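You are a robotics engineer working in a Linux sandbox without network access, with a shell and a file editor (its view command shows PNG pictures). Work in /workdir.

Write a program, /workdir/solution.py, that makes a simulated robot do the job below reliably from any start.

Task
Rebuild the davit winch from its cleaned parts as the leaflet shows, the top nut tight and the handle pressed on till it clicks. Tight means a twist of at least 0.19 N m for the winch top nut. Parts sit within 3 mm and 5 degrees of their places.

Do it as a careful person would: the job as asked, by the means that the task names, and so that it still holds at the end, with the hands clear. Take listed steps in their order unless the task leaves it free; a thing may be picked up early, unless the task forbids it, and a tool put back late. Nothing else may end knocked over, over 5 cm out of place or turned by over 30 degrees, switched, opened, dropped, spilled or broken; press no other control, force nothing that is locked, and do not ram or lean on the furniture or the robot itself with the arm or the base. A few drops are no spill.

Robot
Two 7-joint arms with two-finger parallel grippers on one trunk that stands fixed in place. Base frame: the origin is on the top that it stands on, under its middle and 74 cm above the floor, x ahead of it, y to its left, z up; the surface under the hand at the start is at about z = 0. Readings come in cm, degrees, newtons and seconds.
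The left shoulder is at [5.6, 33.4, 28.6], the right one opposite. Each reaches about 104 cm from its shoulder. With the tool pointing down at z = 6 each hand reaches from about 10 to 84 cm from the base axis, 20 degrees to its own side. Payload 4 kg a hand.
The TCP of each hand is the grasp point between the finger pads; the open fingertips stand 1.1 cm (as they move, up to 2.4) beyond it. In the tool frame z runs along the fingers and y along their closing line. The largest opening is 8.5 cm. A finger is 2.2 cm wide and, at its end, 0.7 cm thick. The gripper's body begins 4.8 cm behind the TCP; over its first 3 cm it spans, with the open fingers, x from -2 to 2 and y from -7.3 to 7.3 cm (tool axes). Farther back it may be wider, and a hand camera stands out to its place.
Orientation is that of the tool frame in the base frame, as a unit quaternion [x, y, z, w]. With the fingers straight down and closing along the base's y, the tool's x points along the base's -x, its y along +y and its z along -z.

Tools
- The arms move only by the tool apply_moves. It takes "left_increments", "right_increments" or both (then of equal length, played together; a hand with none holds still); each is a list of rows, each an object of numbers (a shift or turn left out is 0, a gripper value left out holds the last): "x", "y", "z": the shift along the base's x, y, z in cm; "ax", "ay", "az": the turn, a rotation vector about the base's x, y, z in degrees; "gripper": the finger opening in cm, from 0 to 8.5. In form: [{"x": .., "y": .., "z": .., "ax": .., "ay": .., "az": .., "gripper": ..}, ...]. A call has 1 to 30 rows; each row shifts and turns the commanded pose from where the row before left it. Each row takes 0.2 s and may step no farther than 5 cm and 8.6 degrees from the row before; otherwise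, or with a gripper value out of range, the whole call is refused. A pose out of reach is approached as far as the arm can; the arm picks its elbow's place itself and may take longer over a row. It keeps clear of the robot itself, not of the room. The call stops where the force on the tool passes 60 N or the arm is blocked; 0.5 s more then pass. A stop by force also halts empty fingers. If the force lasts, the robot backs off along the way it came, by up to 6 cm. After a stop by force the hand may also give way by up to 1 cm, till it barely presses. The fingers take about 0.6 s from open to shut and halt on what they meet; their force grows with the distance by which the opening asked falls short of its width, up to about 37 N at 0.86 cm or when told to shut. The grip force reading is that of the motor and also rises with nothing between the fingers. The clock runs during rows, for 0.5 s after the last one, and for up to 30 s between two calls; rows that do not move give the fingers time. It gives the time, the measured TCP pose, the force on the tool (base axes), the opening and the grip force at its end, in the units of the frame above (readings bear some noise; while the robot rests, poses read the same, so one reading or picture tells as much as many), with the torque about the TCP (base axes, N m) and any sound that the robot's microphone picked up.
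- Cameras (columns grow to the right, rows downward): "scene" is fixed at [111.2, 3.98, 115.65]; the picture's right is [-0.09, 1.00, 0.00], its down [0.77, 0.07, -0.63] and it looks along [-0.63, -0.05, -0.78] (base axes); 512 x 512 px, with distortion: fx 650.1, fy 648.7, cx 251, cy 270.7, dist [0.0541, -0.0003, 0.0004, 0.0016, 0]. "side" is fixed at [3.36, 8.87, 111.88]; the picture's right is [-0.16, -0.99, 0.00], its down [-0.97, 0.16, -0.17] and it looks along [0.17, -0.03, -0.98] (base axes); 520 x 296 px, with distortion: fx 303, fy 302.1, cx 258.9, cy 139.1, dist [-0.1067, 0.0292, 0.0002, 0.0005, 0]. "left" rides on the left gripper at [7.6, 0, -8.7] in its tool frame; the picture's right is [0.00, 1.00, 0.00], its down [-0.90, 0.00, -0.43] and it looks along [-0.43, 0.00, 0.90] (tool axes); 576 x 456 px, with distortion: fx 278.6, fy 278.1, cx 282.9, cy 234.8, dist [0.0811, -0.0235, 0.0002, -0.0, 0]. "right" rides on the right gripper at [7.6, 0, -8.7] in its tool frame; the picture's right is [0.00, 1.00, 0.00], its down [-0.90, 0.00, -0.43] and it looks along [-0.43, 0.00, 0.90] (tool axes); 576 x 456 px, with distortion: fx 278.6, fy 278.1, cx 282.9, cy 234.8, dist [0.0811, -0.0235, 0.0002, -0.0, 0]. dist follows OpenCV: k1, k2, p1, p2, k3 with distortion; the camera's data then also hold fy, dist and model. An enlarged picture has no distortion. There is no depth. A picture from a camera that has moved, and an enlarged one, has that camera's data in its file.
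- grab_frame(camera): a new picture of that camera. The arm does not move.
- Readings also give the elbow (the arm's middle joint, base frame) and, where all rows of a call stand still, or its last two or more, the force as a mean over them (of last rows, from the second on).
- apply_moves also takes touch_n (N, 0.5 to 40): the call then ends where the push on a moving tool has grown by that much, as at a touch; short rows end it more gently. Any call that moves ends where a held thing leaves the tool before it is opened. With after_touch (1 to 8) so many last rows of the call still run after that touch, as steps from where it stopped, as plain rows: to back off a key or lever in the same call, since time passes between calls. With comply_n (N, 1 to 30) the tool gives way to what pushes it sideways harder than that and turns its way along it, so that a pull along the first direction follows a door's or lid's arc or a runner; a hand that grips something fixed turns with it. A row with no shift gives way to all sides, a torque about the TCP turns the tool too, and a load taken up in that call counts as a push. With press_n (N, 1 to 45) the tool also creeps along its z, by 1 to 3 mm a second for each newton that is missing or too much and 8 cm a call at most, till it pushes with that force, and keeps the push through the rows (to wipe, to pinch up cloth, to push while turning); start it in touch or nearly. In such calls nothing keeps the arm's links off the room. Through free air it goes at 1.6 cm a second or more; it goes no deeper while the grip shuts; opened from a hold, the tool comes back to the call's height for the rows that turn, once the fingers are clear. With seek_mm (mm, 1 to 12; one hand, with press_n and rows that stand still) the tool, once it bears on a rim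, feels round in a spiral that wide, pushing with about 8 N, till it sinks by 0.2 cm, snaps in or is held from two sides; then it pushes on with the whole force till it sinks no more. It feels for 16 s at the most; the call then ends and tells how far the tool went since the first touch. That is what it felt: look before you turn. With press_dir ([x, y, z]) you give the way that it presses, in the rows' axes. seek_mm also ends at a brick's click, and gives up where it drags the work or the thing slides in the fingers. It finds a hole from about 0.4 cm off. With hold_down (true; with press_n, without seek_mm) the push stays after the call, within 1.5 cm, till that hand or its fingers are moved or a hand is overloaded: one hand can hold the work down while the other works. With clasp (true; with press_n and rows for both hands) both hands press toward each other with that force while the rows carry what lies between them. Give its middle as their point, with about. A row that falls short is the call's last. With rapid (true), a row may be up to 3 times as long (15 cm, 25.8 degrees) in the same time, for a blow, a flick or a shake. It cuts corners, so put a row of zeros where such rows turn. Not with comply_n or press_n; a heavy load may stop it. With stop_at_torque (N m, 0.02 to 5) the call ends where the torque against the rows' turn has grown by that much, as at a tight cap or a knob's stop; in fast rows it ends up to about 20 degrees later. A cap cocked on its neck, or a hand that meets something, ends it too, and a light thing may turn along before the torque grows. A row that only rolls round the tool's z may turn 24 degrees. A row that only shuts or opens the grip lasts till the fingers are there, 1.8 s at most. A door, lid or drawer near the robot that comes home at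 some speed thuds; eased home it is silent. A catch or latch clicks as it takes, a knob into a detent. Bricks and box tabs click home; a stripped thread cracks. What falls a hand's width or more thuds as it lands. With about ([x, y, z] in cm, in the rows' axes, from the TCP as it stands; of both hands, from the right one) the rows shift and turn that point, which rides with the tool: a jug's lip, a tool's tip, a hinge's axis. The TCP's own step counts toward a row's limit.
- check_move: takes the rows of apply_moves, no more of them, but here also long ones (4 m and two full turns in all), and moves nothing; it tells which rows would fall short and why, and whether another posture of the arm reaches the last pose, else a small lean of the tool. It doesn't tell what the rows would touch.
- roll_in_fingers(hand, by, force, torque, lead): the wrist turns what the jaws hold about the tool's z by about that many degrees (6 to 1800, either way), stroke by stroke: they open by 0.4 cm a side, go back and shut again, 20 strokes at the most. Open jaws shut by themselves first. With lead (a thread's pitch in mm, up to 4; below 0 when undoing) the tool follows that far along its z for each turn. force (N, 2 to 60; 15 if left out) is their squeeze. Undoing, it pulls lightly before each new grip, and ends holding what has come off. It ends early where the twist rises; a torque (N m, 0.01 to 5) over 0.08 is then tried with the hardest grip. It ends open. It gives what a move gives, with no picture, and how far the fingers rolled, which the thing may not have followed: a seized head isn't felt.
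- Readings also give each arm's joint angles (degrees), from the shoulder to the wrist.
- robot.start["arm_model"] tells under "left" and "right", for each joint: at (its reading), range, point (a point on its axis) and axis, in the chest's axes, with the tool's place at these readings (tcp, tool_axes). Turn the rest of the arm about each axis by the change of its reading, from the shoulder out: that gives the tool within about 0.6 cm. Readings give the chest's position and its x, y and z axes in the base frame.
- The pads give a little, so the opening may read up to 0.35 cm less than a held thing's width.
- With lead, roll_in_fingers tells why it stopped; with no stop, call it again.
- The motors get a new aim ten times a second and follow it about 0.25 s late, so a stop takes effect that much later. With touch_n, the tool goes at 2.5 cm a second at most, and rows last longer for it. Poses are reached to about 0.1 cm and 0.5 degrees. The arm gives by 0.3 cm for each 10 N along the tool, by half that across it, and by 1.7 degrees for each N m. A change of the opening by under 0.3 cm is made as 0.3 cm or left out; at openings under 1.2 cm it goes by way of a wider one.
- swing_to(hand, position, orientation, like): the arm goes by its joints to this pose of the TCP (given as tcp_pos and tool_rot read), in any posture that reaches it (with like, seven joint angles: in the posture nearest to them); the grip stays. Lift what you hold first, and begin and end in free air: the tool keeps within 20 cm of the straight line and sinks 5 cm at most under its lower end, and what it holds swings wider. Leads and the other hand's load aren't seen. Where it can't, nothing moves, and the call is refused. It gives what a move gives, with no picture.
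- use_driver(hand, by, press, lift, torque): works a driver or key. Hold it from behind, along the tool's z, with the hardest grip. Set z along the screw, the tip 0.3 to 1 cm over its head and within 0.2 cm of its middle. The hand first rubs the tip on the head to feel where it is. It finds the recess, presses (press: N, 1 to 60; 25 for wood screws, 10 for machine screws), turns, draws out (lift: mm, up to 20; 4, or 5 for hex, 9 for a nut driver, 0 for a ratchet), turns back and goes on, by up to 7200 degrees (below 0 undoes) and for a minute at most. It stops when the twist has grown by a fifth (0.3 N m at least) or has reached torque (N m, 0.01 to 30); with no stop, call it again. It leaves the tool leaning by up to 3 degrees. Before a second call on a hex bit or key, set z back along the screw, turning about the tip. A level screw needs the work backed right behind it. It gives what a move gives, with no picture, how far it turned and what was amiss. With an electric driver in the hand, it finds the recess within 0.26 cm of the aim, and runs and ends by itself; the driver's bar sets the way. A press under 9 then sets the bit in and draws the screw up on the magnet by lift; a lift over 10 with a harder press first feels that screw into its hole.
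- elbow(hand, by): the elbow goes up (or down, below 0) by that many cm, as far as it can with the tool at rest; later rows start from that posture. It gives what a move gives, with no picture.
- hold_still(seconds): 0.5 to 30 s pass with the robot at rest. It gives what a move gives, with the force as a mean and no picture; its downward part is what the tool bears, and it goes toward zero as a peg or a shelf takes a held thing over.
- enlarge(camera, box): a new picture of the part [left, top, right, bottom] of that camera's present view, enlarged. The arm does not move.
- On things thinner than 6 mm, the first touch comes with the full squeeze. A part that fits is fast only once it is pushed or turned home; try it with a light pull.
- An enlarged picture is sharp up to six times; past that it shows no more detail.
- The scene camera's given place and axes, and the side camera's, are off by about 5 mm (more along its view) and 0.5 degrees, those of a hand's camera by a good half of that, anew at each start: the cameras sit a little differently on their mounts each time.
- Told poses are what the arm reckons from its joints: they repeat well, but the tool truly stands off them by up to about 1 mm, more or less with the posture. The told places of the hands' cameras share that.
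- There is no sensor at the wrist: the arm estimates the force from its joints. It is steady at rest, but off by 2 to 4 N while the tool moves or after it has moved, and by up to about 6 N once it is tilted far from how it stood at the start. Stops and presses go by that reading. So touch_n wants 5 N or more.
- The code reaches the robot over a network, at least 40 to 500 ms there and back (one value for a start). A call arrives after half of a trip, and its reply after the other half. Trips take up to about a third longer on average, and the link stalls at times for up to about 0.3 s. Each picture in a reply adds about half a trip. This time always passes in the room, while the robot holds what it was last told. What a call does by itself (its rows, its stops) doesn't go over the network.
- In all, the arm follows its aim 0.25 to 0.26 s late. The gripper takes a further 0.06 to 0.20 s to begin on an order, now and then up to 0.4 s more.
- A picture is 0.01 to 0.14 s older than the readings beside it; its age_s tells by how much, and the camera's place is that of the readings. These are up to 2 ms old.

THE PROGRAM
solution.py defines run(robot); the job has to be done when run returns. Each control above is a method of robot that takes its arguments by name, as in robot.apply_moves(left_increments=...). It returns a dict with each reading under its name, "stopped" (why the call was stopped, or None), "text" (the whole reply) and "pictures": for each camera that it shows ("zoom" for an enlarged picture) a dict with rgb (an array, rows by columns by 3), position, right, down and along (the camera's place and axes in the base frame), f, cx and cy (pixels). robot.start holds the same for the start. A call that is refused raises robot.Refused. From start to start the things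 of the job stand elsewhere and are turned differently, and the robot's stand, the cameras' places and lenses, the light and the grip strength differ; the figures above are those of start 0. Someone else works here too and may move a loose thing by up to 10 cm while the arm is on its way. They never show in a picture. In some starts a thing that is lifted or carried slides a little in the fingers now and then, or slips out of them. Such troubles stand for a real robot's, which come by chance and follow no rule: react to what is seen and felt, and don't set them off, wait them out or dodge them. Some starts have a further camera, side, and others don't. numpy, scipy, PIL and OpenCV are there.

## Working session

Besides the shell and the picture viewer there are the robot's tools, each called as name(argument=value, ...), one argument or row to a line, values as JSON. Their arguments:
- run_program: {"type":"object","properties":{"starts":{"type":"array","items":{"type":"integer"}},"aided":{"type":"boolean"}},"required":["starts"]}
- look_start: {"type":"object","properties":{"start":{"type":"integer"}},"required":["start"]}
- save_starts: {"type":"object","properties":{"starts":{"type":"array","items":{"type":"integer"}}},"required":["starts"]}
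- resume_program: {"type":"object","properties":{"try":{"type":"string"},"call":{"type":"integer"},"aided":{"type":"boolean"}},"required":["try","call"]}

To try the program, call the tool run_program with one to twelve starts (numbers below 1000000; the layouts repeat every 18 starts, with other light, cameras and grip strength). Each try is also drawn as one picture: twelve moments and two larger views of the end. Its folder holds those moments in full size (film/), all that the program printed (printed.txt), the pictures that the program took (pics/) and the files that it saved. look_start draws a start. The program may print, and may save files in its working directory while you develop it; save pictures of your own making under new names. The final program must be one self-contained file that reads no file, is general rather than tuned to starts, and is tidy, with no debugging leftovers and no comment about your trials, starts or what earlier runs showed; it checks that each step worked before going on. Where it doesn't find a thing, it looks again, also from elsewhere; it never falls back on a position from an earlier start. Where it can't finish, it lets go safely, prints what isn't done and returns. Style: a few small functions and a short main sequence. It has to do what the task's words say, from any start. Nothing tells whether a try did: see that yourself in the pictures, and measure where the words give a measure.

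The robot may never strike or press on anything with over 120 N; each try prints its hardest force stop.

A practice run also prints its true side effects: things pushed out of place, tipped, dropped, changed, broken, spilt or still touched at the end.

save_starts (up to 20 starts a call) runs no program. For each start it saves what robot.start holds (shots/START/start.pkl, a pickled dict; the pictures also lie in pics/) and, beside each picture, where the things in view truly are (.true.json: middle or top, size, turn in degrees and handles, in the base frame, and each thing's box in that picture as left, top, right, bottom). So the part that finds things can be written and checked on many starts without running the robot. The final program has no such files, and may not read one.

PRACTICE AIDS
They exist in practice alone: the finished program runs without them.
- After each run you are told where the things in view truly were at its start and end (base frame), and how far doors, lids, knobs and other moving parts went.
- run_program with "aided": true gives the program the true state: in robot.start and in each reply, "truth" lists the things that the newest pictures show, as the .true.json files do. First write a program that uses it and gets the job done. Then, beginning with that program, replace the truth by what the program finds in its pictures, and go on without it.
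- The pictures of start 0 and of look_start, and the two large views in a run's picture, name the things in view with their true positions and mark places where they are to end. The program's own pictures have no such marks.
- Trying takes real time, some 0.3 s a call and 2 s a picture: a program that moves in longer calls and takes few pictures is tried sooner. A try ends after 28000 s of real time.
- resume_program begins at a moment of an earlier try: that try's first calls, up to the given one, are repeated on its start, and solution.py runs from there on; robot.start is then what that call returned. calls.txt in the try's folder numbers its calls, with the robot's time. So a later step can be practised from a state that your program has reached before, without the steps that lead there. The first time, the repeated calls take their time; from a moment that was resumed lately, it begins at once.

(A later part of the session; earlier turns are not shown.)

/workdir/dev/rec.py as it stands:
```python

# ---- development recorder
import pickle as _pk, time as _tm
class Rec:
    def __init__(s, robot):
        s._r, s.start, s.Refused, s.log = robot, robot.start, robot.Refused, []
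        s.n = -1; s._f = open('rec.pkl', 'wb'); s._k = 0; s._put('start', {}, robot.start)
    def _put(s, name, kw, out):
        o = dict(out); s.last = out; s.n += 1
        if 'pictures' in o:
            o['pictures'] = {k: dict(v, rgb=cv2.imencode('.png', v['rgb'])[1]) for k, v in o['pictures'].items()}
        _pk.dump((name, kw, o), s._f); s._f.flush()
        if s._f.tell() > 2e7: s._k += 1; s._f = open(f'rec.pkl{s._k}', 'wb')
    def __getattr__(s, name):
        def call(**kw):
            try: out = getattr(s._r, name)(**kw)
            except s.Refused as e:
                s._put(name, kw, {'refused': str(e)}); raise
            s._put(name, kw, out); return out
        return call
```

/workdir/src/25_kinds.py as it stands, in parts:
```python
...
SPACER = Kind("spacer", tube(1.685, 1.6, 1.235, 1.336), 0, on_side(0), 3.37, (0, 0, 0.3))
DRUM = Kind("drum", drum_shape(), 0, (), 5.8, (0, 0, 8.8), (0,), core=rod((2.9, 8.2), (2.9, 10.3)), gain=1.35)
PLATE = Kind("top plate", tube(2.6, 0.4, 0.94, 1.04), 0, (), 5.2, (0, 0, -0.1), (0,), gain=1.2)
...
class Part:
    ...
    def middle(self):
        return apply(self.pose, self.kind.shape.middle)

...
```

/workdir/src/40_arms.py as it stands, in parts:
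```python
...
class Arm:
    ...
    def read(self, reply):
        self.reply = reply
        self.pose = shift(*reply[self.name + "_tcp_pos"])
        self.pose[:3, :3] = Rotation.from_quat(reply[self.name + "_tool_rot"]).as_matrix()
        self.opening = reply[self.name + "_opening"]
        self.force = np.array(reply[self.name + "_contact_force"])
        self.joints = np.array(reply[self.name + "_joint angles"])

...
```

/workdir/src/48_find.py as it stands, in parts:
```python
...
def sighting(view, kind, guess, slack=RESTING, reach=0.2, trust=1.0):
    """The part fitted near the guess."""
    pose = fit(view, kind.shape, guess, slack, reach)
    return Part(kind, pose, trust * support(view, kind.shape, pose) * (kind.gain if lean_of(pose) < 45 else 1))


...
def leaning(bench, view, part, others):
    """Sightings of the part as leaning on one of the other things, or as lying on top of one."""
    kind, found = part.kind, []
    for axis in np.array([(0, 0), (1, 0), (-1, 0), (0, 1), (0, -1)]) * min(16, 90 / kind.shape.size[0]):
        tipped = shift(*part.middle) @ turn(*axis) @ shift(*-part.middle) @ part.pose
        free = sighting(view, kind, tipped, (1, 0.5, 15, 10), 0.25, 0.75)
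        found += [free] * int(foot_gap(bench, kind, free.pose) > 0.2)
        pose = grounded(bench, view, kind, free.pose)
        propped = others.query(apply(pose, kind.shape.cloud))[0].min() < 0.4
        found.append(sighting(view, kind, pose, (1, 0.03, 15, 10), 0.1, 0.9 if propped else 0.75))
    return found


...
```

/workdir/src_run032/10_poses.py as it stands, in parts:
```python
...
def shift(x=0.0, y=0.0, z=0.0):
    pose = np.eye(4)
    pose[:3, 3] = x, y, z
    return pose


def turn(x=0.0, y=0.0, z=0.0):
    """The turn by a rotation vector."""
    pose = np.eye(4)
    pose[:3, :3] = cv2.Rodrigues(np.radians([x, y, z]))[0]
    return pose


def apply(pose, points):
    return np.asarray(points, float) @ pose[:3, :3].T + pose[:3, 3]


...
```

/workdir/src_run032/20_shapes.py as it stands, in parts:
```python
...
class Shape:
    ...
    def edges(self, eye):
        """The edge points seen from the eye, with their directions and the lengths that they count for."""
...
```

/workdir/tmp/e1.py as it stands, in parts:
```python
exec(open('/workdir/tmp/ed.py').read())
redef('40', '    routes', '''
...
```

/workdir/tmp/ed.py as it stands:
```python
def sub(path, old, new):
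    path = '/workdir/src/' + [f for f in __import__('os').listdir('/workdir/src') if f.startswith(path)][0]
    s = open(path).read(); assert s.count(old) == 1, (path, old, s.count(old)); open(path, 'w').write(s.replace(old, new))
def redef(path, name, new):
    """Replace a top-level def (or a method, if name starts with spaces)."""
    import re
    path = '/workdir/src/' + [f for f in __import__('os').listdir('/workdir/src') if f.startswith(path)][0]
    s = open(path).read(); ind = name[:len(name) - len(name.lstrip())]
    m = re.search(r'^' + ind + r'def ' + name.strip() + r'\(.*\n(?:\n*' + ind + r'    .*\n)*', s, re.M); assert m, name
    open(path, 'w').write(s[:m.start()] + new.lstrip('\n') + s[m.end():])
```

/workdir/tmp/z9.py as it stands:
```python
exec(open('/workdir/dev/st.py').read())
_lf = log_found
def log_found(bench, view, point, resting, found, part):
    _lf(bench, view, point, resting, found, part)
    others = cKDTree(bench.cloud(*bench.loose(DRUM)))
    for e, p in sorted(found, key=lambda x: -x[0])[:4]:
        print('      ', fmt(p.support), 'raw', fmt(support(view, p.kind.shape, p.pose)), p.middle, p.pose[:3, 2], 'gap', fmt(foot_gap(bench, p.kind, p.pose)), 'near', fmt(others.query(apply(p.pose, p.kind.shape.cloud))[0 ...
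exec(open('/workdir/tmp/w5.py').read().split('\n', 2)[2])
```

```bash
cd /workdir && cat > tmp/e2.py <<'E'
exec(open('/workdir/tmp/ed.py').read())
sub('48', '''    kind, found = part.kind, []
    for axis''', '''    kind, found = part.kind, []
    top = shift(*part.middle[:2], apply(part.pose, kind.shape.corners)[:, 2].max()) if kind is DRUM else shift(*part.middle)
    for axis''')
sub('48', "tipped = shift(*part.middle) @ turn(*axis) @ shift(*-part.middle) @ part.pose", "tipped = top @ turn(*axis) @ inv(top) @ part.pose")
E
cp src/48_find.py tmp/48.bak; python3 tmp/e2.py;  OMP_NUM_THREADS=1 python3 tmp/z9.py 032_start79:507:557:597:656:809 | sed 's/  */ /g' | cut -c1-200; grep -v '^    play' runs/032_start79/log.txt | grep 'drum' | tail -12 | sed 's/  */ /g' | cut -c1-200
```

```text
 found 507 drum 0.63 [40.03 -9.72 6.96] lean 7 yaw -8 None | drum:0.32 ev 23.42
 0.63 raw 0.52 [40.03 -9.72 6.96] [ 0.01 -0.11 0.99] gap -0.04 near 0.14
 0.42 raw 0.34 [ 39.99 -10.13 6.66] [ 0.01 -0.06 1. ] gap -0.09 near 0.21
 0.32 raw 0.24 [ 40. -10.52 6.43] [ 0. -0.01 1. ] gap -0.03 near 0.05
 0.28 raw 0.23 [ 39.53 -10.23 7.01] [ 0.1 -0.03 0.99] gap 0.05 near 0.18
 found 557 drum 0.65 [40.07 -9.73 6.95] lean 7 yaw -7 None | drum:0.31 ev 24.59
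 0.65 raw 0.53 [40.07 -9.73 6.95] [ 0.01 -0.11 0.99] gap -0.05 near 0.09
 0.39 raw 0.32 [ 40.01 -10.2 6.65] [ 0.01 -0.05 1. ] gap -0.05 near 0.28
 0.31 raw 0.23 [ 40.06 -10.53 6.43] [ 0. -0. 1.] gap -0.01 near 0.04
 0.30 raw 0.25 [ 39.57 -10.23 7.01] [ 0.1 -0.03 0.99] gap 0.05 near 0.17
 found 597 drum 0.75 [40.14 -9.79 6.98] lean 7 yaw -6 None | drum:0.40 ev 28.97
 0.75 raw 0.62 [40.14 -9.79 6.98] [ 0.01 -0.11 0.99] gap -0.01 near 0.16
 0.49 raw 0.40 [ 40.06 -10.24 6.62] [ 0.02 -0.05 1. ] gap -0.09 near 0.15
 0.40 raw 0.29 [ 40.08 -10.56 6.43] [ 0. -0.01 1. ] gap -0.02 near 0.08
 0.32 raw 0.26 [ 39.62 -10.32 7.01] [ 0.11 -0.02 0.99] gap 0.04 near 0.20
 found 656 drum 0.67 [40.06 -9.69 6.97] lean 7 yaw -2 None | drum:0.35 ev 25.69
 0.67 raw 0.55 [40.06 -9.69 6.97] [ 0.02 -0.12 0.99] gap -0.03 near 0.16
 0.49 raw 0.41 [ 40.02 -10.04 6.65] [ 0.01 -0.07 1. ] gap -0.16 near 0.10
 0.35 raw 0.26 [ 40.05 -10.48 6.43] [-0. -0.01 1. ] gap -0.04 near 0.05
 0.27 raw 0.22 [ 40.39 -10.1 6.85] [-0.04 -0.05 1. ] gap 0.06 near 0.16
 found 809 drum 0.77 [40.18 -9.77 6.97] lean 7 yaw 0 None | drum:0.39 ev 31.77
 0.77 raw 0.63 [40.18 -9.77 6.97] [ 0.01 -0.11 0.99] gap -0.02 near 0.11
 0.58 raw 0.48 [ 40.13 -10.09 6.66] [ 0.01 -0.08 1. ] gap -0.15 near 0.27
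 0.40 raw 0.33 [ 40.34 -10.19 6.82] [-0.02 -0.05 1. ] gap 0.12 near 0.17
 0.39 raw 0.29 [ 40.15 -10.5 6.43] [-0. -0.01 1. ] gap -0.05 near 0.07
 reject 1036 drum 0.12 [ 1.56 12.4 5.23] lean 0 yaw -178 None | drum:0.12 drum:0.08 ev -2.67
 reject 1037 drum 0.07 [4.66 7.42 5.23] lean 0 yaw 0 None | drum:0.07 drum:0.04 ev -7.26
 reject 1049 drum 0.07 [ 44.76 -31.09 7.33] lean 0 yaw 179 None | drum:0.07 drum:0.05 ev -11.14
 reject 1050 drum 0.04 [ 40.04 -17.52 6.43] lean 0 yaw 2 None | drum:0.04 drum:0.05 ev -8.24
 reject 1059 drum 0.14 [ 45.96 -30.9 8.07] lean 0 yaw 5 None | drum:0.08 drum:0.07 ev -6.84
 reject 1065 drum 0.05 [ 16.85 -46.5 5.23] lean 0 yaw -3 None | drum:0.06 drum:0.05 ev -9.99
 reject 1066 drum 0.07 [ 14.13 -41.18 5.93] lean 8 yaw -3 None | drum:0.07 drum:0.07 ev -10.33
PLAN direct drum right 6.08 [ 40.16 -10.09 6.67] tilt 4 w 5.80 yaw -123 -120 [35.63 1.39 13.89] call 1066 t 1634.90
 found 1072 drum 0.46 [40.02 -9.92 6.88] lean 5 yaw -150 None | drum:0.35 drum:0.22 ev 11.79
 held 1083 drum 0.64 [-0.04 0.28 0.04 1.43 -0.01 -0.14] None
 found 1091 drum 0.54 [35.55 1.54 8.41] lean 0 yaw 178 None | drum:0.54 drum:0.53 ev 15.01
RESULT 1091 drum [ -0.1 0.19 0.01 0.27 0.33 -31.95] None
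```

View /workdir/tmp/a.png

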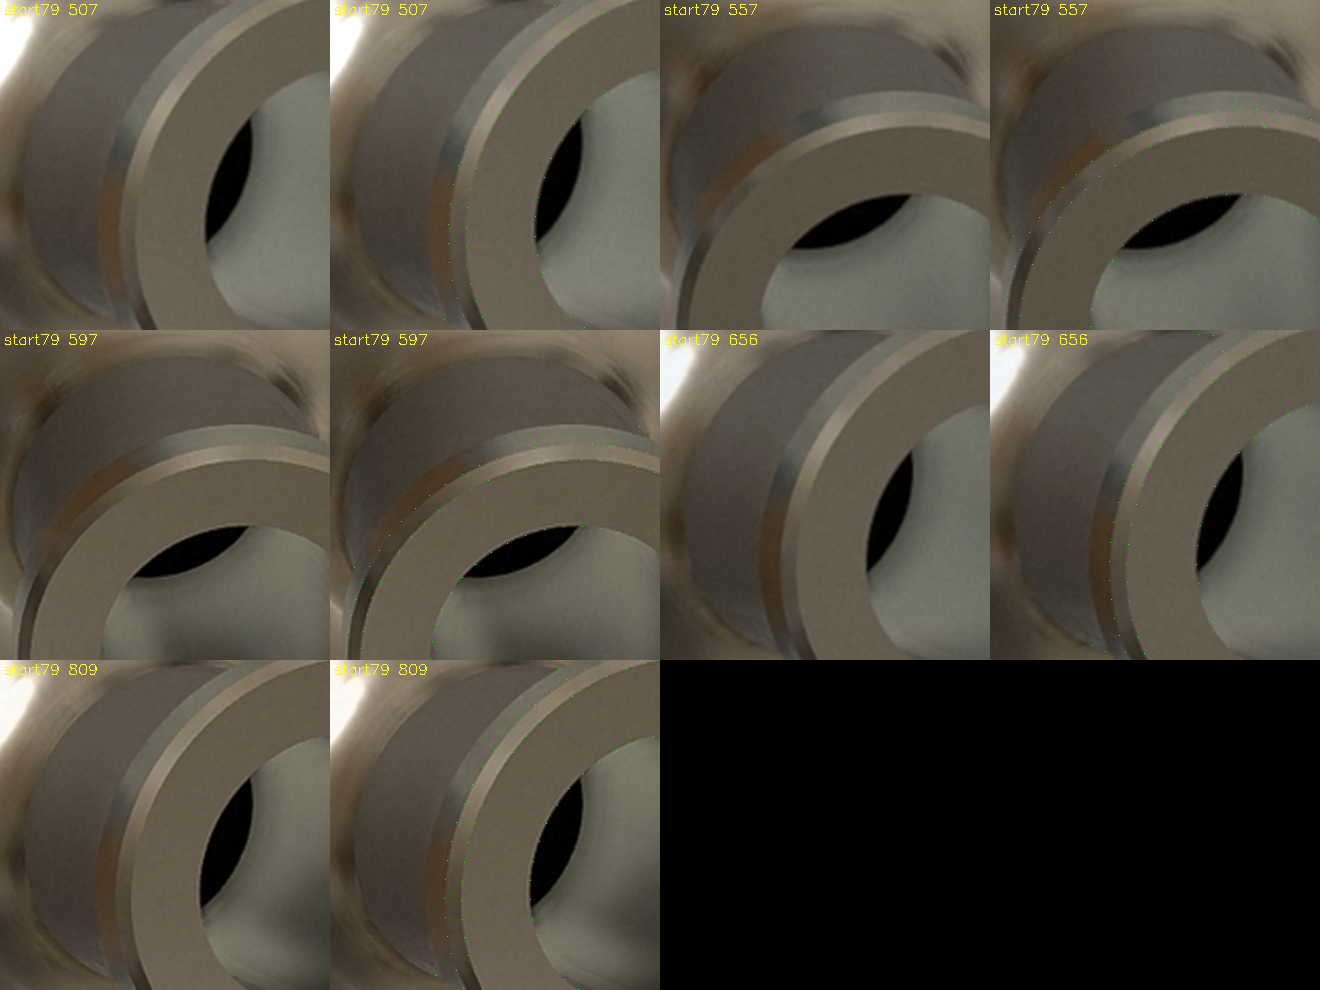

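```bash
cd /workdir && cp tmp/48.bak src/48_find.py && cat > tmp/e2.py <<'E'
exec(open('/workdir/tmp/ed.py').read())
sub('48', '''    kind, found = part.kind, []
    for axis''', '''    kind, found = part.kind, []
    points, _, weights = kind.shape.edges(apply(inv(part.pose), view.eye))
    pivot = shift(*apply(part.pose, np.average(points, 0, weights ** 2)))
    for axis''')
sub('48', '''        tipped = shift(*part.middle) @ turn(*axis) @ shift(*-part.middle) @ part.pose
        free = sighting(view, kind, tipped, (1, 0.5, 15, 10), 0.25, 0.75)''', '''        free = sighting(view, kind, pivot @ turn(*axis) @ inv(pivot) @ part.pose, (1, 0.5, 15, 10), 0.25, 0.75)''')
E
python3 tmp/e2.py;  OMP_NUM_THREADS=1 python3 tmp/u4.py 032_start79:507:557:597:656:809:1072 | sed 's/  */ /g' | cut -c1-200
grep -E '^  found' runs/02[238]*/log.txt runs/03*/log.txt | awk '{for(i=1;i<=NF;i++) if($i=="lean"){l=$(i+1)}; if (l>2 && (l<85 || l>95)) print}' | sed 's/  */ /g' | cut -c1-130 | wc -l
```

```text
 found 507 drum 0.42 [ 39.99 -10.13 6.66] lean 4 yaw -6 None | drum:0.32 ev 10.28
 found 557 drum 0.66 [40.06 -9.73 6.95] lean 7 yaw -8 None | drum:0.31 ev 24.95
 found 597 drum 0.49 [ 40.06 -10.24 6.62] lean 3 yaw -8 None | drum:0.40 ev 13.69
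 found 656 drum 0.49 [ 40.02 -10.04 6.65] lean 4 yaw 3 None | drum:0.35 ev 15.00
 found 809 drum 0.77 [40.18 -9.77 6.97] lean 7 yaw 0 None | drum:0.39 ev 31.78
 found 1072 drum 0.62 [40.02 -9.92 6.88] lean 5 yaw -150 None | drum:0.47 drum:0.30 ev 20.83
114
```

```bash
cd /workdir && cp tmp/48.bak src/48_find.py && cat > tmp/e2.py <<'E'
exec(open('/workdir/tmp/ed.py').read())
sub('48', '''    """Sightings of the part as leaning on one of the other things, or as lying on top of one."""
    kind, found = part.kind, []
    for axis''', '''    """Sightings of the part as leaning on one of the other things, or as lying on top of one. The drum is known by its top."""
    kind, found = part.kind, []
    pivot = shift(*part.middle) @ shift(z=kind.shape.size[2] / 2 * (kind is DRUM))
    for axis''')
sub('48', '''        tipped = shift(*part.middle) @ turn(*axis) @ shift(*-part.middle) @ part.pose
        free = sighting(view, kind, tipped, (1, 0.5, 15, 10), 0.25, 0.75)''', '''        free = sighting(view, kind, pivot @ turn(*axis) @ inv(pivot) @ part.pose, (1, 0.5, 15, 10), 0.25, 0.75)''')
sub('25', 'gain=1.35', 'gain=1.25')
E
python3 tmp/e2.py;  OMP_NUM_THREADS=1 python3 tmp/u4.py 032_start79:507:557:597:656:809:1072 | sed 's/  */ /g' | cut -c1-200
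dev/build.sh dev/rec.py dev/truth.py; df -h /workdir | tail -1; du -sh runs
```

```text
 found 507 drum 0.58 [40.03 -9.72 6.96] lean 7 yaw -8 None | drum:0.30 ev 20.52
 found 557 drum 0.60 [40.07 -9.73 6.95] lean 7 yaw -7 None | drum:0.29 ev 21.61
 found 597 drum 0.70 [40.14 -9.79 6.98] lean 7 yaw -6 None | drum:0.37 ev 25.77
 found 656 drum 0.62 [40.06 -9.69 6.97] lean 7 yaw -2 None | drum:0.32 ev 22.63
 found 809 drum 0.71 [40.18 -9.77 6.97] lean 7 yaw 0 None | drum:0.36 ev 28.30
 found 1072 drum 0.66 [40.12 -9.72 7. ] lean 7 yaw -10 None | drum:0.43 drum:0.28 ev 23.80
/dev/vda        252G  4.5G   77G   6% /
3.1G	runs
```

run_program(
  starts=[116,134,100,104,105,106,107,108,117,109,110,111],
)

```text
start 116: the program ran to its end; ended at 1641 s after 796 calls; force stops 0; side effects: none; picture: runs/033_start116/film.png
truly, at the start (base frame, cm): large winch gear middle [25.6, 15.4, 1.9], turned -90.0 degrees; small winch gear middle [24.3, 29.4, 1.9], turned -108.0 degrees; small winch gear middle [31.3, 26.9, 1.9], turned 121.0 degrees; small winch gear middle [28.4, 33.2, 1.9], turned -67.0 degrees; gear carrier middle [42.4, 16.6, 2.2], turned 83.0 degrees; winch pawl middle [48.7, 6.5, 1.9], turned 102.0 degrees; winch pawl middle [31.5, 37.4, 1.9], turned -152.0 degrees; winch pawl middle [-1.0, 32.5, 0.7], turned 21.0 degrees; roller bearing middle [55.4, 33.6, 1.3], turned -53.0 degrees; bearing spacer middle [42.5, 24.9, 2.0], turned -171.0 degrees; roller bearing middle [42.6, 37.4, 2.5], turned -125.0 degrees; winch drum middle [42.7, -15.8, 6.4], turned 85.0 degrees; winch top plate middle [45.6, -30.6, 2.3], turned -90.0 degrees; winch top nut middle [54.9, -28.9, 0.6], turned -143.0 degrees; winch handle middle [25.6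, -21.1, 4.9], turned -90.0 degrees; winch pedestal middle [35.6, 1.4, 9.1], turned -90.0 degrees
truly, at the end (base frame, cm): large winch gear middle [35.6, 1.4, 3.9], turned -106.0 degrees; small winch gear middle [38.9, 1.4, 3.9], turned -110.0 degrees; small winch gear middle [34.0, -1.4, 3.9], turned 123.0 degrees; small winch gear middle [34.0, 4.2, 3.9], turned -92.0 degrees; gear carrier middle [35.6, 1.4, 5.6], turned 30.0 degrees; winch pawl middle [32.3, 1.5, 5.8], turned -91.0 degrees; winch pawl middle [37.3, 4.2, 5.8], turned 150.0 degrees; roller bearing middle [35.6, 1.4, 7.8], turned -51.0 degrees; bearing spacer middle [35.6, 1.4, 9.9], turned -173.0 degrees; roller bearing middle [35.6, 1.4, 12.0], turned -128.0 degrees; winch drum middle [35.7, 1.4, 8.4], turned 87.0 degrees; winch top plate middle [35.6, 1.4, 13.9], turned -90.0 degrees; winch top nut middle [35.6, 1.4, 14.7], turned 163.0 degrees; winch handle middle [35.7, -6.1, 19.2], turned -90.0 degrees; watermaker pressure knob middle [59.8, -71.0, 39.0], turned to 0.0 degrees (shut 0.0, open 180.0)
truly, parts that move: watermaker pressure knob turns from 0 (shut) to 180 (open) degrees: 0 at the start, 0 to 0 on the way, 0 at the end
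Trying again: the carrier is not where it should be.
Trying again: the pawl is not where it should be.
Trying again: no pawl is within reach.
The winch is rebuilt: the top nut is tight and the handle has clicked.

start 134: the program ran to its end; ended at 1750 s after 854 calls; force stops 0; side effects: none; picture: runs/033_start134/film.png
truly, at the start (base frame, cm): large winch gear middle [25.6, 15.4, 1.9], turned -90.0 degrees; small winch gear middle [24.3, 29.4, 1.9], turned -108.0 degrees; small winch gear middle [31.3, 26.9, 1.9], turned 121.0 degrees; small winch gear middle [28.4, 33.2, 1.9], turned -67.0 degrees; gear carrier middle [42.4, 16.6, 2.2], turned 83.0 degrees; winch pawl middle [48.7, 6.5, 1.9], turned 102.0 degrees; winch pawl middle [31.5, 37.4, 1.9], turned -152.0 degrees; winch pawl middle [-1.0, 32.5, 0.7], turned 21.0 degrees; roller bearing middle [55.4, 33.6, 1.3], turned -53.0 degrees; bearing spacer middle [42.5, 24.9, 2.0], turned -171.0 degrees; roller bearing middle [42.6, 37.4, 2.5], turned -125.0 degrees; winch drum middle [42.7, -15.8, 6.4], turned 85.0 degrees; winch top plate middle [45.6, -30.6, 2.3], turned -90.0 degrees; winch top nut middle [54.9, -28.9, 0.6], turned -143.0 degrees; winch handle middle [25.6, -21.1, 4.9], turned -90.0 degrees; winch pedestal middle [35.6, 1.4, 9.1], turned -90.0 degrees
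truly, at the end (base frame, cm): large winch gear middle [35.6, 1.4, 3.9], turned -105.0 degrees; small winch gear middle [38.8, 1.4, 3.9], turned -109.0 degrees; small winch gear middle [34.0, 4.2, 3.9], turned 18.0 degrees; small winch gear middle [34.0, -1.4, 3.9], turned -101.0 degrees; gear carrier middle [42.9, 5.8, 3.2], turned 46.0 degrees; winch pawl middle [48.7, 6.5, 1.9], turned 102.0 degrees; winch pawl middle [31.5, 37.4, 1.9], turned -152.0 degrees; winch pawl middle [-1.0, 32.5, 0.7], turned 21.0 degrees; roller bearing middle [55.4, 33.6, 1.3], turned -53.0 degrees; bearing spacer middle [42.5, 24.9, 2.0], turned -171.0 degrees; roller bearing middle [42.6, 37.4, 2.5], turned -125.0 degrees; winch drum middle [42.7, -15.8, 6.4], turned 85.0 degrees; winch top plate middle [45.6, -30.6, 2.3], turned -90.0 degrees; winch top nut middle [54.9, -28.9, 0.6], turned -143.0 degrees; winch handle middle [25.6, -21.1, 4.9], turned -90.0 degrees
Trying again: the arm does not get there.
Trying again: the carrier is not where it should be.
Trying again: the carrier is not in the fingers.
Trying again: the fingers met something at the carrier.
Trying again: the fingers met something at the carrier.
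Trying again: the carrier is not in the fingers.
Trying again: no carrier is within reach.
Trying again: the carrier is not in the fingers.
Trying again: the carrier is not in the fingers.
Trying again: no carrier is within reach.
Trying again: the carrier is not in the fingers.
Trying again: no carrier is within reach.
Trying again: the carrier is not in the fingers.
Trying again: no carrier is within reach.
Trying again: the carrier is not in the fingers.
Trying again: the carrier is not in the fingers.
Trying again: the carrier is not where it should be.
Stopped: the carrier could not be fitted. Not fitted: carrier, pawl, pawl, pawl, bearing, spacer, bearing, drum, top plate, top nut, handle.

start 100: the program ran to its end; ended at 1426 s after 639 calls; force stops 0; side effects: none; picture: runs/033_start100/film.png
truly, at the start (base frame, cm): large winch gear middle [30.8, 36.5, 1.9], turned 112.0 degrees; small winch gear middle [16.4, 40.0, 0.7], turned 154.0 degrees; small winch gear middle [30.0, 43.8, 1.9], turned 23.0 degrees; small winch gear middle [16.2, 8.7, 0.7], turned 39.0 degrees; gear carrier middle [44.1, 22.9, 2.2], turned -78.0 degrees; winch pawl middle [33.7, 21.2, 1.9], turned -20.0 degrees; winch pawl middle [19.5, 39.2, 2.2], turned -147.0 degrees; winch pawl middle [16.7, 19.0, 0.7], turned -125.0 degrees; roller bearing middle [41.0, 36.3, 2.5], turned 141.0 degrees; bearing spacer middle [38.6, 40.4, 2.0], turned -90.0 degrees; roller bearing middle [46.9, 39.1, 2.5], turned 86.0 degrees; winch drum middle [43.1, -12.6, 6.4], turned -90.0 degrees; winch top plate middle [45.6, -25.6, 2.3], turned -90.0 degrees; winch top nut middle [55.0, -27.2, 0.6], turned -4.0 degrees; winch handle middle [25.6, -16.1, 4.9], turned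 -90.0 degrees; winch pedestal middle [35.6, 6.4, 9.1], turned -90.0 degrees
truly, at the end (base frame, cm): large winch gear middle [35.6, 6.4, 3.9], turned 96.0 degrees; small winch gear middle [34.0, 3.6, 3.9], turned 123.0 degrees; small winch gear middle [38.8, 6.4, 3.9], turned 48.0 degrees; gear carrier middle [35.6, 6.4, 5.6], turned -90.0 degrees; winch pawl middle [32.3, 6.5, 5.8], turned -89.0 degrees; winch pawl middle [37.3, 9.3, 5.8], turned 150.0 degrees; roller bearing middle [35.6, 6.4, 7.8], turned 142.0 degrees; bearing spacer middle [35.6, 6.4, 9.9], turned -90.0 degrees; roller bearing middle [35.6, 6.4, 12.0], turned 90.0 degrees; winch drum middle [35.6, 6.5, 8.4], turned -90.0 degrees; winch top plate middle [35.6, 6.4, 13.9], turned -90.0 degrees; winch top nut middle [35.6, 6.4, 14.7], turned -54.0 degrees; winch handle middle [35.6, -1.1, 19.2], turned -90.0 degrees; watermaker pressure knob middle [59.8, -66.0, 39.0], turned to 0.0 degrees (shut 0.0, open 180.0)
truly, parts that move: watermaker pressure knob turns from 0 (shut) to 180 (open) degrees: 0 at the start, 0 to 0 on the way, 0 at the end; watermaker seacock turns from 0 (shut) to 90 (open) degrees: -0 at the start, -0 to -0 on the way, -0 at the end
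Trying again: the small gear is not in the fingers.
Trying again: the fingers met something at the carrier.
Trying again: the fingers met something at the pawl.
The winch is rebuilt: the top nut is tight and the handle has clicked.

start 104: the program ran to its end; ended at 1248 s after 580 calls; force stops 0; side effects: none; picture: runs/033_start104/film.png
truly, at the start (base frame, cm): large winch gear middle [16.3, 34.1, 0.7], turned 20.0 degrees; small winch gear middle [29.9, 36.1, 1.9], turned 125.0 degrees; small winch gear middle [23.7, 30.6, 1.9], turned -87.0 degrees; small winch gear middle [15.6, 5.1, 0.7], turned -133.0 degrees; gear carrier middle [44.3, 17.2, 2.2], turned -113.0 degrees; winch pawl middle [45.4, 8.5, 1.9], turned -146.0 degrees; winch pawl middle [16.3, 20.5, 0.7], turned -31.0 degrees; winch pawl middle [23.5, 23.1, 1.9], turned 159.0 degrees; roller bearing middle [46.0, 27.0, 2.5], turned -90.0 degrees; bearing spacer middle [39.9, 36.7, 2.0], turned -54.0 degrees; roller bearing middle [45.8, 33.5, 2.5], turned -4.0 degrees; winch drum middle [44.4, -19.0, 6.4], turned -90.0 degrees; winch top plate middle [45.6, -32.0, 2.5], turned -90.0 degrees; winch top nut middle [34.9, -33.6, 1.8], turned -86.0 degrees; winch handle middle [15.8, -5.5, 1.3], turned 91.0 degrees; winch pedestal middle [37.0, 0.0, 9.1], turned -90.0 degrees
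truly, at the end (base frame, cm): large winch gear middle [37.0, 0.0, 3.9], turned 38.0 degrees; small winch gear middle [35.4, 2.8, 3.9], turned -27.0 degrees; small winch gear middle [40.3, 0.0, 3.9], turned -86.0 degrees; small winch gear middle [35.4, -2.8, 3.9], turned -169.0 degrees; gear carrier middle [37.0, 0.0, 5.6], turned -90.0 degrees; winch pawl middle [38.7, -2.9, 5.8], turned 31.0 degrees; roller bearing middle [37.0, 0.1, 7.8], turned -90.0 degrees; bearing spacer middle [37.1, 0.0, 9.9], turned -52.0 degrees; roller bearing middle [37.0, 0.0, 12.0], turned -8.0 degrees; winch drum middle [37.1, 0.1, 8.4], turned -88.0 degrees; winch top plate middle [37.0, 0.0, 13.9], turned -91.0 degrees; winch top nut middle [37.0, 0.0, 14.7], turned -139.0 degrees; winch handle middle [36.9, -7.5, 19.2], turned -91.0 degrees
truly, parts that move: watermaker pressure knob turns from 0 (shut) to 180 (open) degrees: 0 at the start, 0 to 0 on the way, 0 at the end
The winch is rebuilt: the top nut is tight and the handle has clicked.

start 105: the program ran to its end; ended at 1771 s after 978 calls; force stops 0; side effects: none; picture: runs/033_start105/film.png
truly, at the start (base frame, cm): large winch gear middle [25.6, 15.4, 1.9], turned -90.0 degrees; small winch gear middle [16.7, 23.9, 0.7], turned 160.0 degrees; small winch gear middle [31.0, 38.4, 1.9], turned -117.0 degrees; small winch gear middle [22.1, 32.2, 1.9], turned 8.0 degrees; gear carrier middle [43.2, 20.4, 2.2], turned 31.0 degrees; winch pawl middle [47.2, -2.3, 1.9], turned -59.0 degrees; winch pawl middle [19.2, 36.9, 2.2], turned -148.0 degrees; winch pawl middle [22.8, 37.8, 1.9], turned -118.0 degrees; roller bearing middle [48.4, 30.7, 2.5], turned 5.0 degrees; bearing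 spacer middle [50.4, 34.8, 2.0], turned -91.0 degrees; roller bearing middle [42.7, 30.5, 2.5], turned -67.0 degrees; winch drum middle [43.1, -17.6, 6.4], turned -90.0 degrees; winch top plate middle [45.6, -30.6, 2.3], turned -90.0 degrees; winch top nut middle [34.6, -40.7, 0.6], turned -7.0 degrees; winch handle middle [25.6, -21.1, 4.9], turned -90.0 degrees; winch pedestal middle [35.6, 1.4, 9.1], turned -90.0 degrees
truly, at the end (base frame, cm): large winch gear middle [35.6, 1.4, 3.9], turned -106.0 degrees; small winch gear middle [33.9, -1.4, 3.9], turned 145.0 degrees; small winch gear middle [34.0, 4.2, 3.9], turned 153.0 degrees; small winch gear middle [38.8, 1.4, 3.9], turned 3.0 degrees; gear carrier middle [35.6, 1.4, 5.6], turned 30.0 degrees; winch pawl middle [37.3, 4.2, 5.8], turned 151.0 degrees; winch pawl middle [19.3, 36.9, 2.2], turned -148.0 degrees; winch pawl middle [32.3, 1.5, 5.8], turned -91.0 degrees; roller bearing middle [48.4, 30.7, 2.5], turned 5.0 degrees; bearing spacer middle [50.4, 34.8, 2.0], turned -91.0 degrees; roller bearing middle [42.7, 30.5, 2.5], turned -67.0 degrees; winch drum middle [43.1, -17.6, 6.4], turned -90.0 degrees; winch top plate middle [45.6, -30.6, 2.3], turned -90.0 degrees; winch top nut middle [34.6, -40.7, 0.6], turned -7.0 degrees; winch handle middle [25.6, -21.1, 4.9], turned -90.0 degrees
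Trying again: no pawl is within reach.
Trying again: no pawl is within reach.
Trying again: no pawl is within reach.
Trying again: no pawl is within reach.
Trying again: no pawl is within reach.
Trying again: no pawl is within reach.
Trying again: no pawl is within reach.
Trying again: no pawl is within reach.
Trying again: no pawl is within reach.
Trying again: no pawl is within reach.
Trying again: no pawl is within reach.
Trying again: no pawl is within reach.
Trying again: no pawl is within reach.
Trying again: no pawl is within reach.
Trying again: no pawl is within reach.
Trying again: no pawl is within reach.
Stopped: the pawl could not be fitted. Not fitted: pawl, bearing, spacer, bearing, drum, top plate, top nut, handle.

start 106: the program ran to its end; ended at 1497 s after 655 calls; force stops 0; side effects: none; picture: runs/033_start106/film.png
truly, at the start (base frame, cm): large winch gear middle [25.6, 15.4, 1.9], turned -90.0 degrees; small winch gear middle [26.9, 34.8, 1.9], turned 86.0 degrees; small winch gear middle [21.2, 40.2, 2.2], turned 85.0 degrees; small winch gear middle [23.3, 33.4, 1.9], turned -130.0 degrees; gear carrier middle [44.1, 17.9, 2.2], turned -78.0 degrees; winch pawl middle [43.6, -6.3, 1.9], turned 96.0 degrees; winch pawl middle [16.8, 27.9, 0.7], turned 93.0 degrees; winch pawl middle [28.8, 29.6, 1.9], turned 84.0 degrees; roller bearing middle [42.4, 31.9, 2.5], turned 17.0 degrees; bearing spacer middle [36.7, 35.9, 2.0], turned -164.0 degrees; roller bearing middle [55.1, 33.2, 1.3], turned 46.0 degrees; winch drum middle [43.1, -17.6, 6.4], turned -90.0 degrees; winch top plate middle [45.6, -30.6, 2.3], turned -90.0 degrees; winch top nut middle [37.1, -30.6, 1.8], turned -90.0 degrees; winch handle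 middle [25.6, -21.1, 4.9], turned -90.0 degrees; winch leaflet middle [63.0, 0.0, 13.3], turned -90.0 degrees
truly, at the end (base frame, cm): large winch gear middle [35.6, 1.4, 3.9], turned -106.0 degrees; small winch gear middle [34.0, 4.2, 3.9], turned 124.0 degrees; small winch gear middle [38.8, 1.4, 3.9], turned -154.0 degrees; gear carrier middle [35.6, 1.4, 5.6], turned -90.0 degrees; winch pawl middle [37.2, -1.4, 5.8], turned 31.0 degrees; winch pawl middle [37.3, 4.2, 5.8], turned 151.0 degrees; roller bearing middle [35.6, 1.4, 7.8], turned 14.0 degrees; bearing spacer middle [35.6, 1.4, 9.9], turned -165.0 degrees; roller bearing middle [35.6, 1.4, 12.0], turned 45.0 degrees; winch drum middle [35.6, 1.5, 8.4], turned -87.0 degrees; winch top plate middle [35.6, 1.4, 13.9], turned -91.0 degrees; winch top nut middle [35.6, 1.4, 14.7], turned -139.0 degrees; winch handle middle [35.6, -6.1, 19.2], turned -90.0 degrees
Trying again: the small gear is not where it should be.
Trying again: the small gear is not in the fingers.
The winch is rebuilt: the top nut is tight and the handle has clicked.

start 107: the program ran to its end; ended at 1357 s after 617 calls; force stops 0; side effects: none; picture: runs/033_start107/film.png
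truly, at the start (base frame, cm): large winch gear middle [25.6, 15.4, 1.9], turned -90.0 degrees; small winch gear middle [20.9, 35.3, 1.9], turned -168.0 degrees; small winch gear middle [32.2, 38.9, 1.9], turned 90.0 degrees; small winch gear middle [16.2, 7.2, 0.7], turned 146.0 degrees; gear carrier middle [44.1, 17.9, 2.2], turned -78.0 degrees; winch pawl middle [49.2, 3.7, 1.9], turned 33.0 degrees; winch pawl middle [29.6, 29.2, 1.9], turned 178.0 degrees; winch pawl middle [21.9, 31.3, 1.9], turned -85.0 degrees; roller bearing middle [47.7, 28.8, 2.5], turned 179.0 degrees; bearing spacer middle [37.5, 35.3, 2.0], turned -91.0 degrees; roller bearing middle [55.4, 38.3, 1.3], turned -156.0 degrees; winch drum middle [43.1, -17.6, 6.4], turned -90.0 degrees; winch top plate middle [45.6, -30.6, 2.3], turned -90.0 degrees; winch top nut middle [37.1, -25.0, 1.8], turned -29.0 degrees; winch handle middle [25.6, -21.1, 4.9], turned -90.0 degrees; winch pedestal middle [35.6, 1.4, 9.1], turned -90.0 degrees
truly, at the end (base frame, cm): large winch gear middle [35.6, 1.5, 3.9], turned -105.0 degrees; small winch gear middle [34.0, 4.2, 3.9], turned -26.0 degrees; small winch gear middle [38.8, 1.4, 3.9], turned 161.0 degrees; small winch gear middle [34.0, -1.4, 3.9], turned 33.0 degrees; gear carrier middle [35.6, 1.4, 5.6], turned -90.0 degrees; winch pawl middle [32.3, 1.5, 5.8], turned -89.0 degrees; winch pawl middle [37.3, 4.3, 5.8], turned 150.0 degrees; winch pawl middle [37.2, -1.5, 5.8], turned 31.0 degrees; roller bearing middle [35.6, 1.4, 7.8], turned 180.0 degrees; bearing spacer middle [35.6, 1.4, 9.9], turned -90.0 degrees; roller bearing middle [35.6, 1.4, 12.0], turned -159.0 degrees; winch drum middle [35.7, 1.4, 8.4], turned -84.0 degrees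; winch top plate middle [35.6, 1.4, 13.9], turned -90.0 degrees; winch top nut middle [35.6, 1.4, 14.7], turned -80.0 degrees; winch handle middle [35.6, -6.1, 19.2], turned -90.0 degrees
Trying again: the top nut is not in the fingers.
The winch is rebuilt: the top nut is tight and the handle has clicked.

start 108: the program ran to its end; ended at 1892 s after 720 calls; force stops 0; side effects: none; picture: runs/033_start108/film.png
truly, at the start (base frame, cm): large winch gear middle [25.6, 5.4, 1.9], turned -90.0 degrees; small winch gear middle [35.0, 21.1, 1.9], turned 118.0 degrees; small winch gear middle [15.6, 21.4, 0.7], turned 147.0 degrees; small winch gear middle [22.8, 28.5, 1.9], turned 144.0 degrees; gear carrier middle [44.1, 7.9, 2.2], turned -78.0 degrees; winch pawl middle [45.1, -1.4, 1.9], turned -6.0 degrees; winch pawl middle [30.0, 28.1, 1.7], turned -146.0 degrees; winch pawl middle [23.6, 17.9, 1.9], turned 79.0 degrees; roller bearing middle [46.6, 18.6, 2.5], turned -19.0 degrees; bearing spacer middle [33.3, 27.1, 2.0], turned -143.0 degrees; roller bearing middle [46.5, 25.1, 2.5], turned -15.0 degrees; winch drum middle [43.1, -27.6, 6.4], turned -90.0 degrees; winch top plate middle [45.6, -40.6, 2.3], turned -90.0 degrees; winch top nut middle [36.0, -40.6, 1.8], turned 14.0 degrees; winch handle middle [25.6, -31.1, 4.9], turned -90.0 degrees; winch pedestal middle [35.6, -8.6, 9.1], turned -90.0 degrees
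truly, at the end (base frame, cm): large winch gear middle [35.6, -8.6, 3.9], turned 38.0 degrees; small winch gear middle [38.8, -8.6, 3.9], turned 138.0 degrees; small winch gear middle [34.0, -11.4, 3.9], turned 33.0 degrees; small winch gear middle [34.0, -5.8, 3.9], turned -49.0 degrees; gear carrier middle [35.6, -8.6, 5.6], turned -90.0 degrees; winch pawl middle [32.3, -8.5, 5.8], turned -90.0 degrees; winch pawl middle [37.2, -11.5, 5.8], turned 30.0 degrees; winch pawl middle [37.3, -5.8, 5.8], turned 150.0 degrees; roller bearing middle [35.6, -8.6, 7.8], turned -15.0 degrees; bearing spacer middle [35.6, -8.6, 9.9], turned -141.0 degrees; roller bearing middle [35.6, -8.6, 12.0], turned -16.0 degrees; winch drum middle [35.6, -8.6, 8.4], turned -97.0 degrees; winch top plate middle [35.6, -8.6, 13.9], turned -91.0 degrees; winch top nut middle [35.6, -8.6, 14.7], turned -32.0 degrees; winch handle middle [35.5, -16.1, 19.2], turned -90.0 degrees
The winch is rebuilt: the top nut is tight and the handle has clicked.

start 117: the program ran to its end; ended at 1391 s after 648 calls; force stops 0; side effects: none; picture: runs/033_start117/film.png
truly, at the start (base frame, cm): large winch gear middle [15.9, 18.7, 0.7], turned -124.0 degrees; small winch gear middle [25.3, 39.4, 1.9], turned 89.0 degrees; small winch gear middle [16.3, 31.8, 0.7], turned -92.0 degrees; small winch gear middle [29.9, 36.8, 1.9], turned -166.0 degrees; gear carrier middle [44.1, 22.9, 2.2], turned -78.0 degrees; winch pawl middle [33.7, 21.2, 1.9], turned -20.0 degrees; winch pawl middle [24.1, 43.7, 1.9], turned -36.0 degrees; winch pawl middle [17.0, 25.1, 0.7], turned 69.0 degrees; roller bearing middle [45.6, 33.4, 2.5], turned -90.0 degrees; bearing spacer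 middle [35.1, 43.0, 2.0], turned 14.0 degrees; roller bearing middle [47.6, 43.8, 2.5], turned 57.0 degrees; winch drum middle [43.1, -12.6, 6.4], turned -90.0 degrees; winch top plate middle [45.6, -25.6, 2.3], turned -90.0 degrees; winch top nut middle [37.6, -25.6, 1.8], turned 159.0 degrees; winch handle middle [25.6, -16.1, 4.9], turned -90.0 degrees; winch pedestal middle [35.6, 6.4, 9.1], turned -90.0 degrees
truly, at the end (base frame, cm): small winch gear middle [38.8, 6.4, 3.9], turned 93.0 degrees; small winch gear middle [34.0, 3.6, 3.9], turned 146.0 degrees; small winch gear middle [34.0, 9.3, 3.9], turned -4.0 degrees; gear carrier middle [35.6, 6.4, 5.6], turned -89.0 degrees; winch pawl middle [37.3, 9.2, 5.8], turned 151.0 degrees; winch pawl middle [32.3, 6.4, 5.8], turned -90.0 degrees; winch pawl middle [37.2, 3.5, 5.8], turned 31.0 degrees; roller bearing middle [35.6, 6.5, 7.8], turned -90.0 degrees; bearing spacer middle [35.6, 6.4, 9.9], turned 15.0 degrees; roller bearing middle [35.6, 6.4, 12.0], turned 75.0 degrees; winch drum middle [35.6, 6.5, 8.4], turned -86.0 degrees; winch top plate middle [35.6, 6.4, 13.9], turned -90.0 degrees; winch top nut middle [35.6, 6.4, 14.7], turned 117.0 degrees; winch handle middle [35.5, -1.1, 19.2], turned -91.0 degrees
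Trying again: the small gear is not where it should be.
Trying again: the small gear is not in the fingers.
The winch is rebuilt: the top nut is tight and the handle has clicked.

start 109: the program ran to its end; ended at 1748 s after 771 calls; force stops 0; side effects: none; picture: runs/033_start109/film.png
truly, at the start (base frame, cm): large winch gear middle [15.8, 15.0, 0.7], turned -147.0 degrees; small winch gear middle [21.9, 43.8, 1.9], turned -15.0 degrees; small winch gear middle [16.8, 8.5, 0.7], turned -77.0 degrees; small winch gear middle [28.2, 26.5, 1.9], turned -136.0 degrees; gear carrier middle [43.4, 22.9, 2.2], turned -135.0 degrees; winch pawl middle [49.4, 10.0, 1.9], turned 5.0 degrees; winch pawl middle [16.3, 30.6, 0.7], turned 140.0 degrees; winch pawl middle [16.2, 40.2, 0.7], turned 20.0 degrees; roller bearing middle [45.6, 33.4, 2.5], turned -90.0 degrees; bearing spacer middle [39.8, 41.6, 2.0], turned 36.0 degrees; roller bearing middle [46.6, 40.4, 2.5], turned -90.0 degrees; winch drum middle [44.0, -8.4, 6.4], turned -163.0 degrees; winch top plate middle [45.6, -25.6, 2.3], turned -90.0 degrees; winch top nut middle [36.4, -26.6, 1.8], turned 140.0 degrees; winch handle middle [25.6, -16.1, 4.9], turned -90.0 degrees; winch pedestal middle [35.6, 6.4, 9.1], turned -90.0 degrees
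truly, at the end (base frame, cm): large winch gear middle [35.6, 6.4, 3.9], turned -149.0 degrees; small winch gear middle [34.0, 9.3, 3.9], turned -174.0 degrees; small winch gear middle [34.0, 3.6, 3.9], turned 146.0 degrees; small winch gear middle [38.8, 6.5, 3.9], turned -154.0 degrees; gear carrier middle [35.6, 6.4, 5.6], turned -90.0 degrees; winch pawl middle [37.3, 9.2, 5.8], turned 150.0 degrees; roller bearing middle [35.6, 6.4, 7.8], turned -89.0 degrees; bearing spacer middle [35.6, 6.4, 9.9], turned 22.0 degrees; roller bearing middle [35.6, 6.4, 12.0], turned -91.0 degrees; winch drum middle [35.7, 6.4, 8.4], turned -158.0 degrees; winch top plate middle [35.6, 6.4, 13.9], turned -91.0 degrees; winch top nut middle [35.6, 6.4, 14.7], turned 90.0 degrees; winch handle middle [35.6, -1.1, 19.2], turned -90.0 degrees; watermaker pressure knob middle [59.9, -66.0, 39.0], turned to 0.0 degrees (shut 0.0, open 180.0)
truly, parts that move: watermaker pressure knob turns from 0 (shut) to 180 (open) degrees: 0 at the start, 0 to 0 on the way, 0 at the end
Trying again: the small gear is not where it should be.
Trying again: the pawl is not in the fingers.
Trying again: the pawl is not in the fingers.
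The winch is rebuilt: the top nut is tight and the handle has clicked.

start 110: the program ran to its end; ended at 1645 s after 764 calls; force stops 0; side effects: none; picture: runs/033_start110/film.png
truly, at the start (base frame, cm): large winch gear middle [15.9, -16.4, 0.7], turned 39.0 degrees; small winch gear middle [23.6, 25.5, 1.9], turned 117.0 degrees; small winch gear middle [16.8, 9.0, 0.7], turned -91.0 degrees; small winch gear middle [32.3, 27.9, 1.9], turned 131.0 degrees; gear carrier middle [44.1, 7.9, 2.2], turned -78.0 degrees; winch pawl middle [45.8, -6.6, 1.9], turned -112.0 degrees; winch pawl middle [27.4, 13.1, 1.7], turned 155.0 degrees; winch pawl middle [15.9, 23.3, 0.7], turned 147.0 degrees; roller bearing middle [39.5, 18.9, 2.5], turned -35.0 degrees; bearing spacer middle [48.9, 19.8, 2.0], turned -80.0 degrees; roller bearing middle [41.4, 25.5, 2.5], turned 155.0 degrees; winch drum middle [43.1, -27.6, 6.4], turned -90.0 degrees; winch top plate middle [45.6, -40.6, 2.3], turned -90.0 degrees; winch top nut middle [37.1, -42.4, 1.8], turned -100.0 degrees; winch handle middle [25.6, -31.1, 4.9], turned -90.0 degrees; winch pedestal middle [35.6, -8.6, 9.1], turned -90.0 degrees
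truly, at the end (base frame, cm): large winch gear middle [35.5, -8.6, 3.9], turned 168.0 degrees; small winch gear middle [38.8, -8.6, 3.9], turned 138.0 degrees; small winch gear middle [33.9, -11.4, 3.9], turned -102.0 degrees; small winch gear middle [33.9, -5.8, 3.9], turned 41.0 degrees; gear carrier middle [35.6, -8.6, 5.6], turned -89.0 degrees; winch pawl middle [32.3, -8.6, 5.8], turned -90.0 degrees; winch pawl middle [37.3, -5.8, 5.8], turned 151.0 degrees; winch pawl middle [37.2, -11.4, 5.8], turned 31.0 degrees; roller bearing middle [35.6, -8.5, 7.8], turned -36.0 degrees; bearing spacer middle [35.6, -8.6, 9.9], turned -53.0 degrees; roller bearing middle [35.6, -8.5, 12.0], turned 150.0 degrees; winch drum middle [35.6, -8.5, 8.4], turned -91.0 degrees; winch top plate middle [35.6, -8.6, 13.9], turned -90.0 degrees; winch top nut middle [35.6, -8.6, 14.7], turned -151.0 degrees; winch handle middle [35.5, -16.1, 19.2], turned -91.0 degrees
Trying again: the fingers met something at the pawl.
The winch is rebuilt: the top nut is tight and the handle has clicked.

start 111: the program ran to its end; ended at 1367 s after 630 calls; force stops 0; side effects: none; picture: runs/033_start111/film.png
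truly, at the start (base frame, cm): large winch gear middle [25.6, 15.4, 1.9], turned -90.0 degrees; small winch gear middle [21.1, 26.9, 1.9], turned -164.0 degrees; small winch gear middle [30.9, 38.2, 1.9], turned -150.0 degrees; small winch gear middle [20.9, 36.2, 1.9], turned 44.0 degrees; gear carrier middle [44.1, 17.9, 2.2], turned -78.0 degrees; winch pawl middle [47.5, 4.8, 1.9], turned 15.0 degrees; winch pawl middle [17.0, 21.4, 0.7], turned -118.0 degrees; winch pawl middle [30.6, 34.6, 1.9], turned -7.0 degrees; roller bearing middle [42.1, 31.4, 2.5], turned 16.0 degrees; bearing spacer middle [48.8, 37.7, 2.0], turned 168.0 degrees; roller bearing middle [42.8, 38.1, 2.5], turned -67.0 degrees; winch drum middle [43.1, -17.6, 6.4], turned -90.0 degrees; winch top plate middle [45.6, -30.6, 2.3], turned -90.0 degrees; winch top nut middle [37.1, -30.6, 1.8], turned -90.0 degrees; winch handle middle [25.6, -21.1, 4.9], turned -90.0 degrees; winch pedestal middle [35.6, 1.4, 9.1], turned -90.0 degrees
truly, at the end (base frame, cm): large winch gear middle [35.6, 1.4, 3.9], turned -105.0 degrees; small winch gear middle [38.8, 1.4, 3.9], turned -154.0 degrees; small winch gear middle [34.0, 4.3, 3.9], turned 63.0 degrees; small winch gear middle [34.0, -1.4, 3.9], turned -57.0 degrees; gear carrier middle [35.6, 1.4, 5.6], turned -90.0 degrees; winch pawl middle [32.3, 1.5, 5.8], turned -89.0 degrees; winch pawl middle [37.3, 4.2, 5.8], turned 150.0 degrees; roller bearing middle [35.6, 1.5, 7.8], turned 22.0 degrees; bearing spacer middle [35.6, 1.4, 9.9], turned -149.0 degrees; roller bearing middle [35.6, 1.4, 12.0], turned -52.0 degrees; winch drum middle [35.6, 1.5, 8.4], turned -93.0 degrees; winch top plate middle [35.6, 1.4, 13.9], turned -90.0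 degrees; winch top nut middle [35.6, 1.4, 14.7], turned -136.0 degrees; winch handle middle [35.6, -6.1, 19.2], turned -90.0 degrees
Trying again: the handle is not in the fingers.
The winch is rebuilt: the top nut is tight and the handle has clicked.
```

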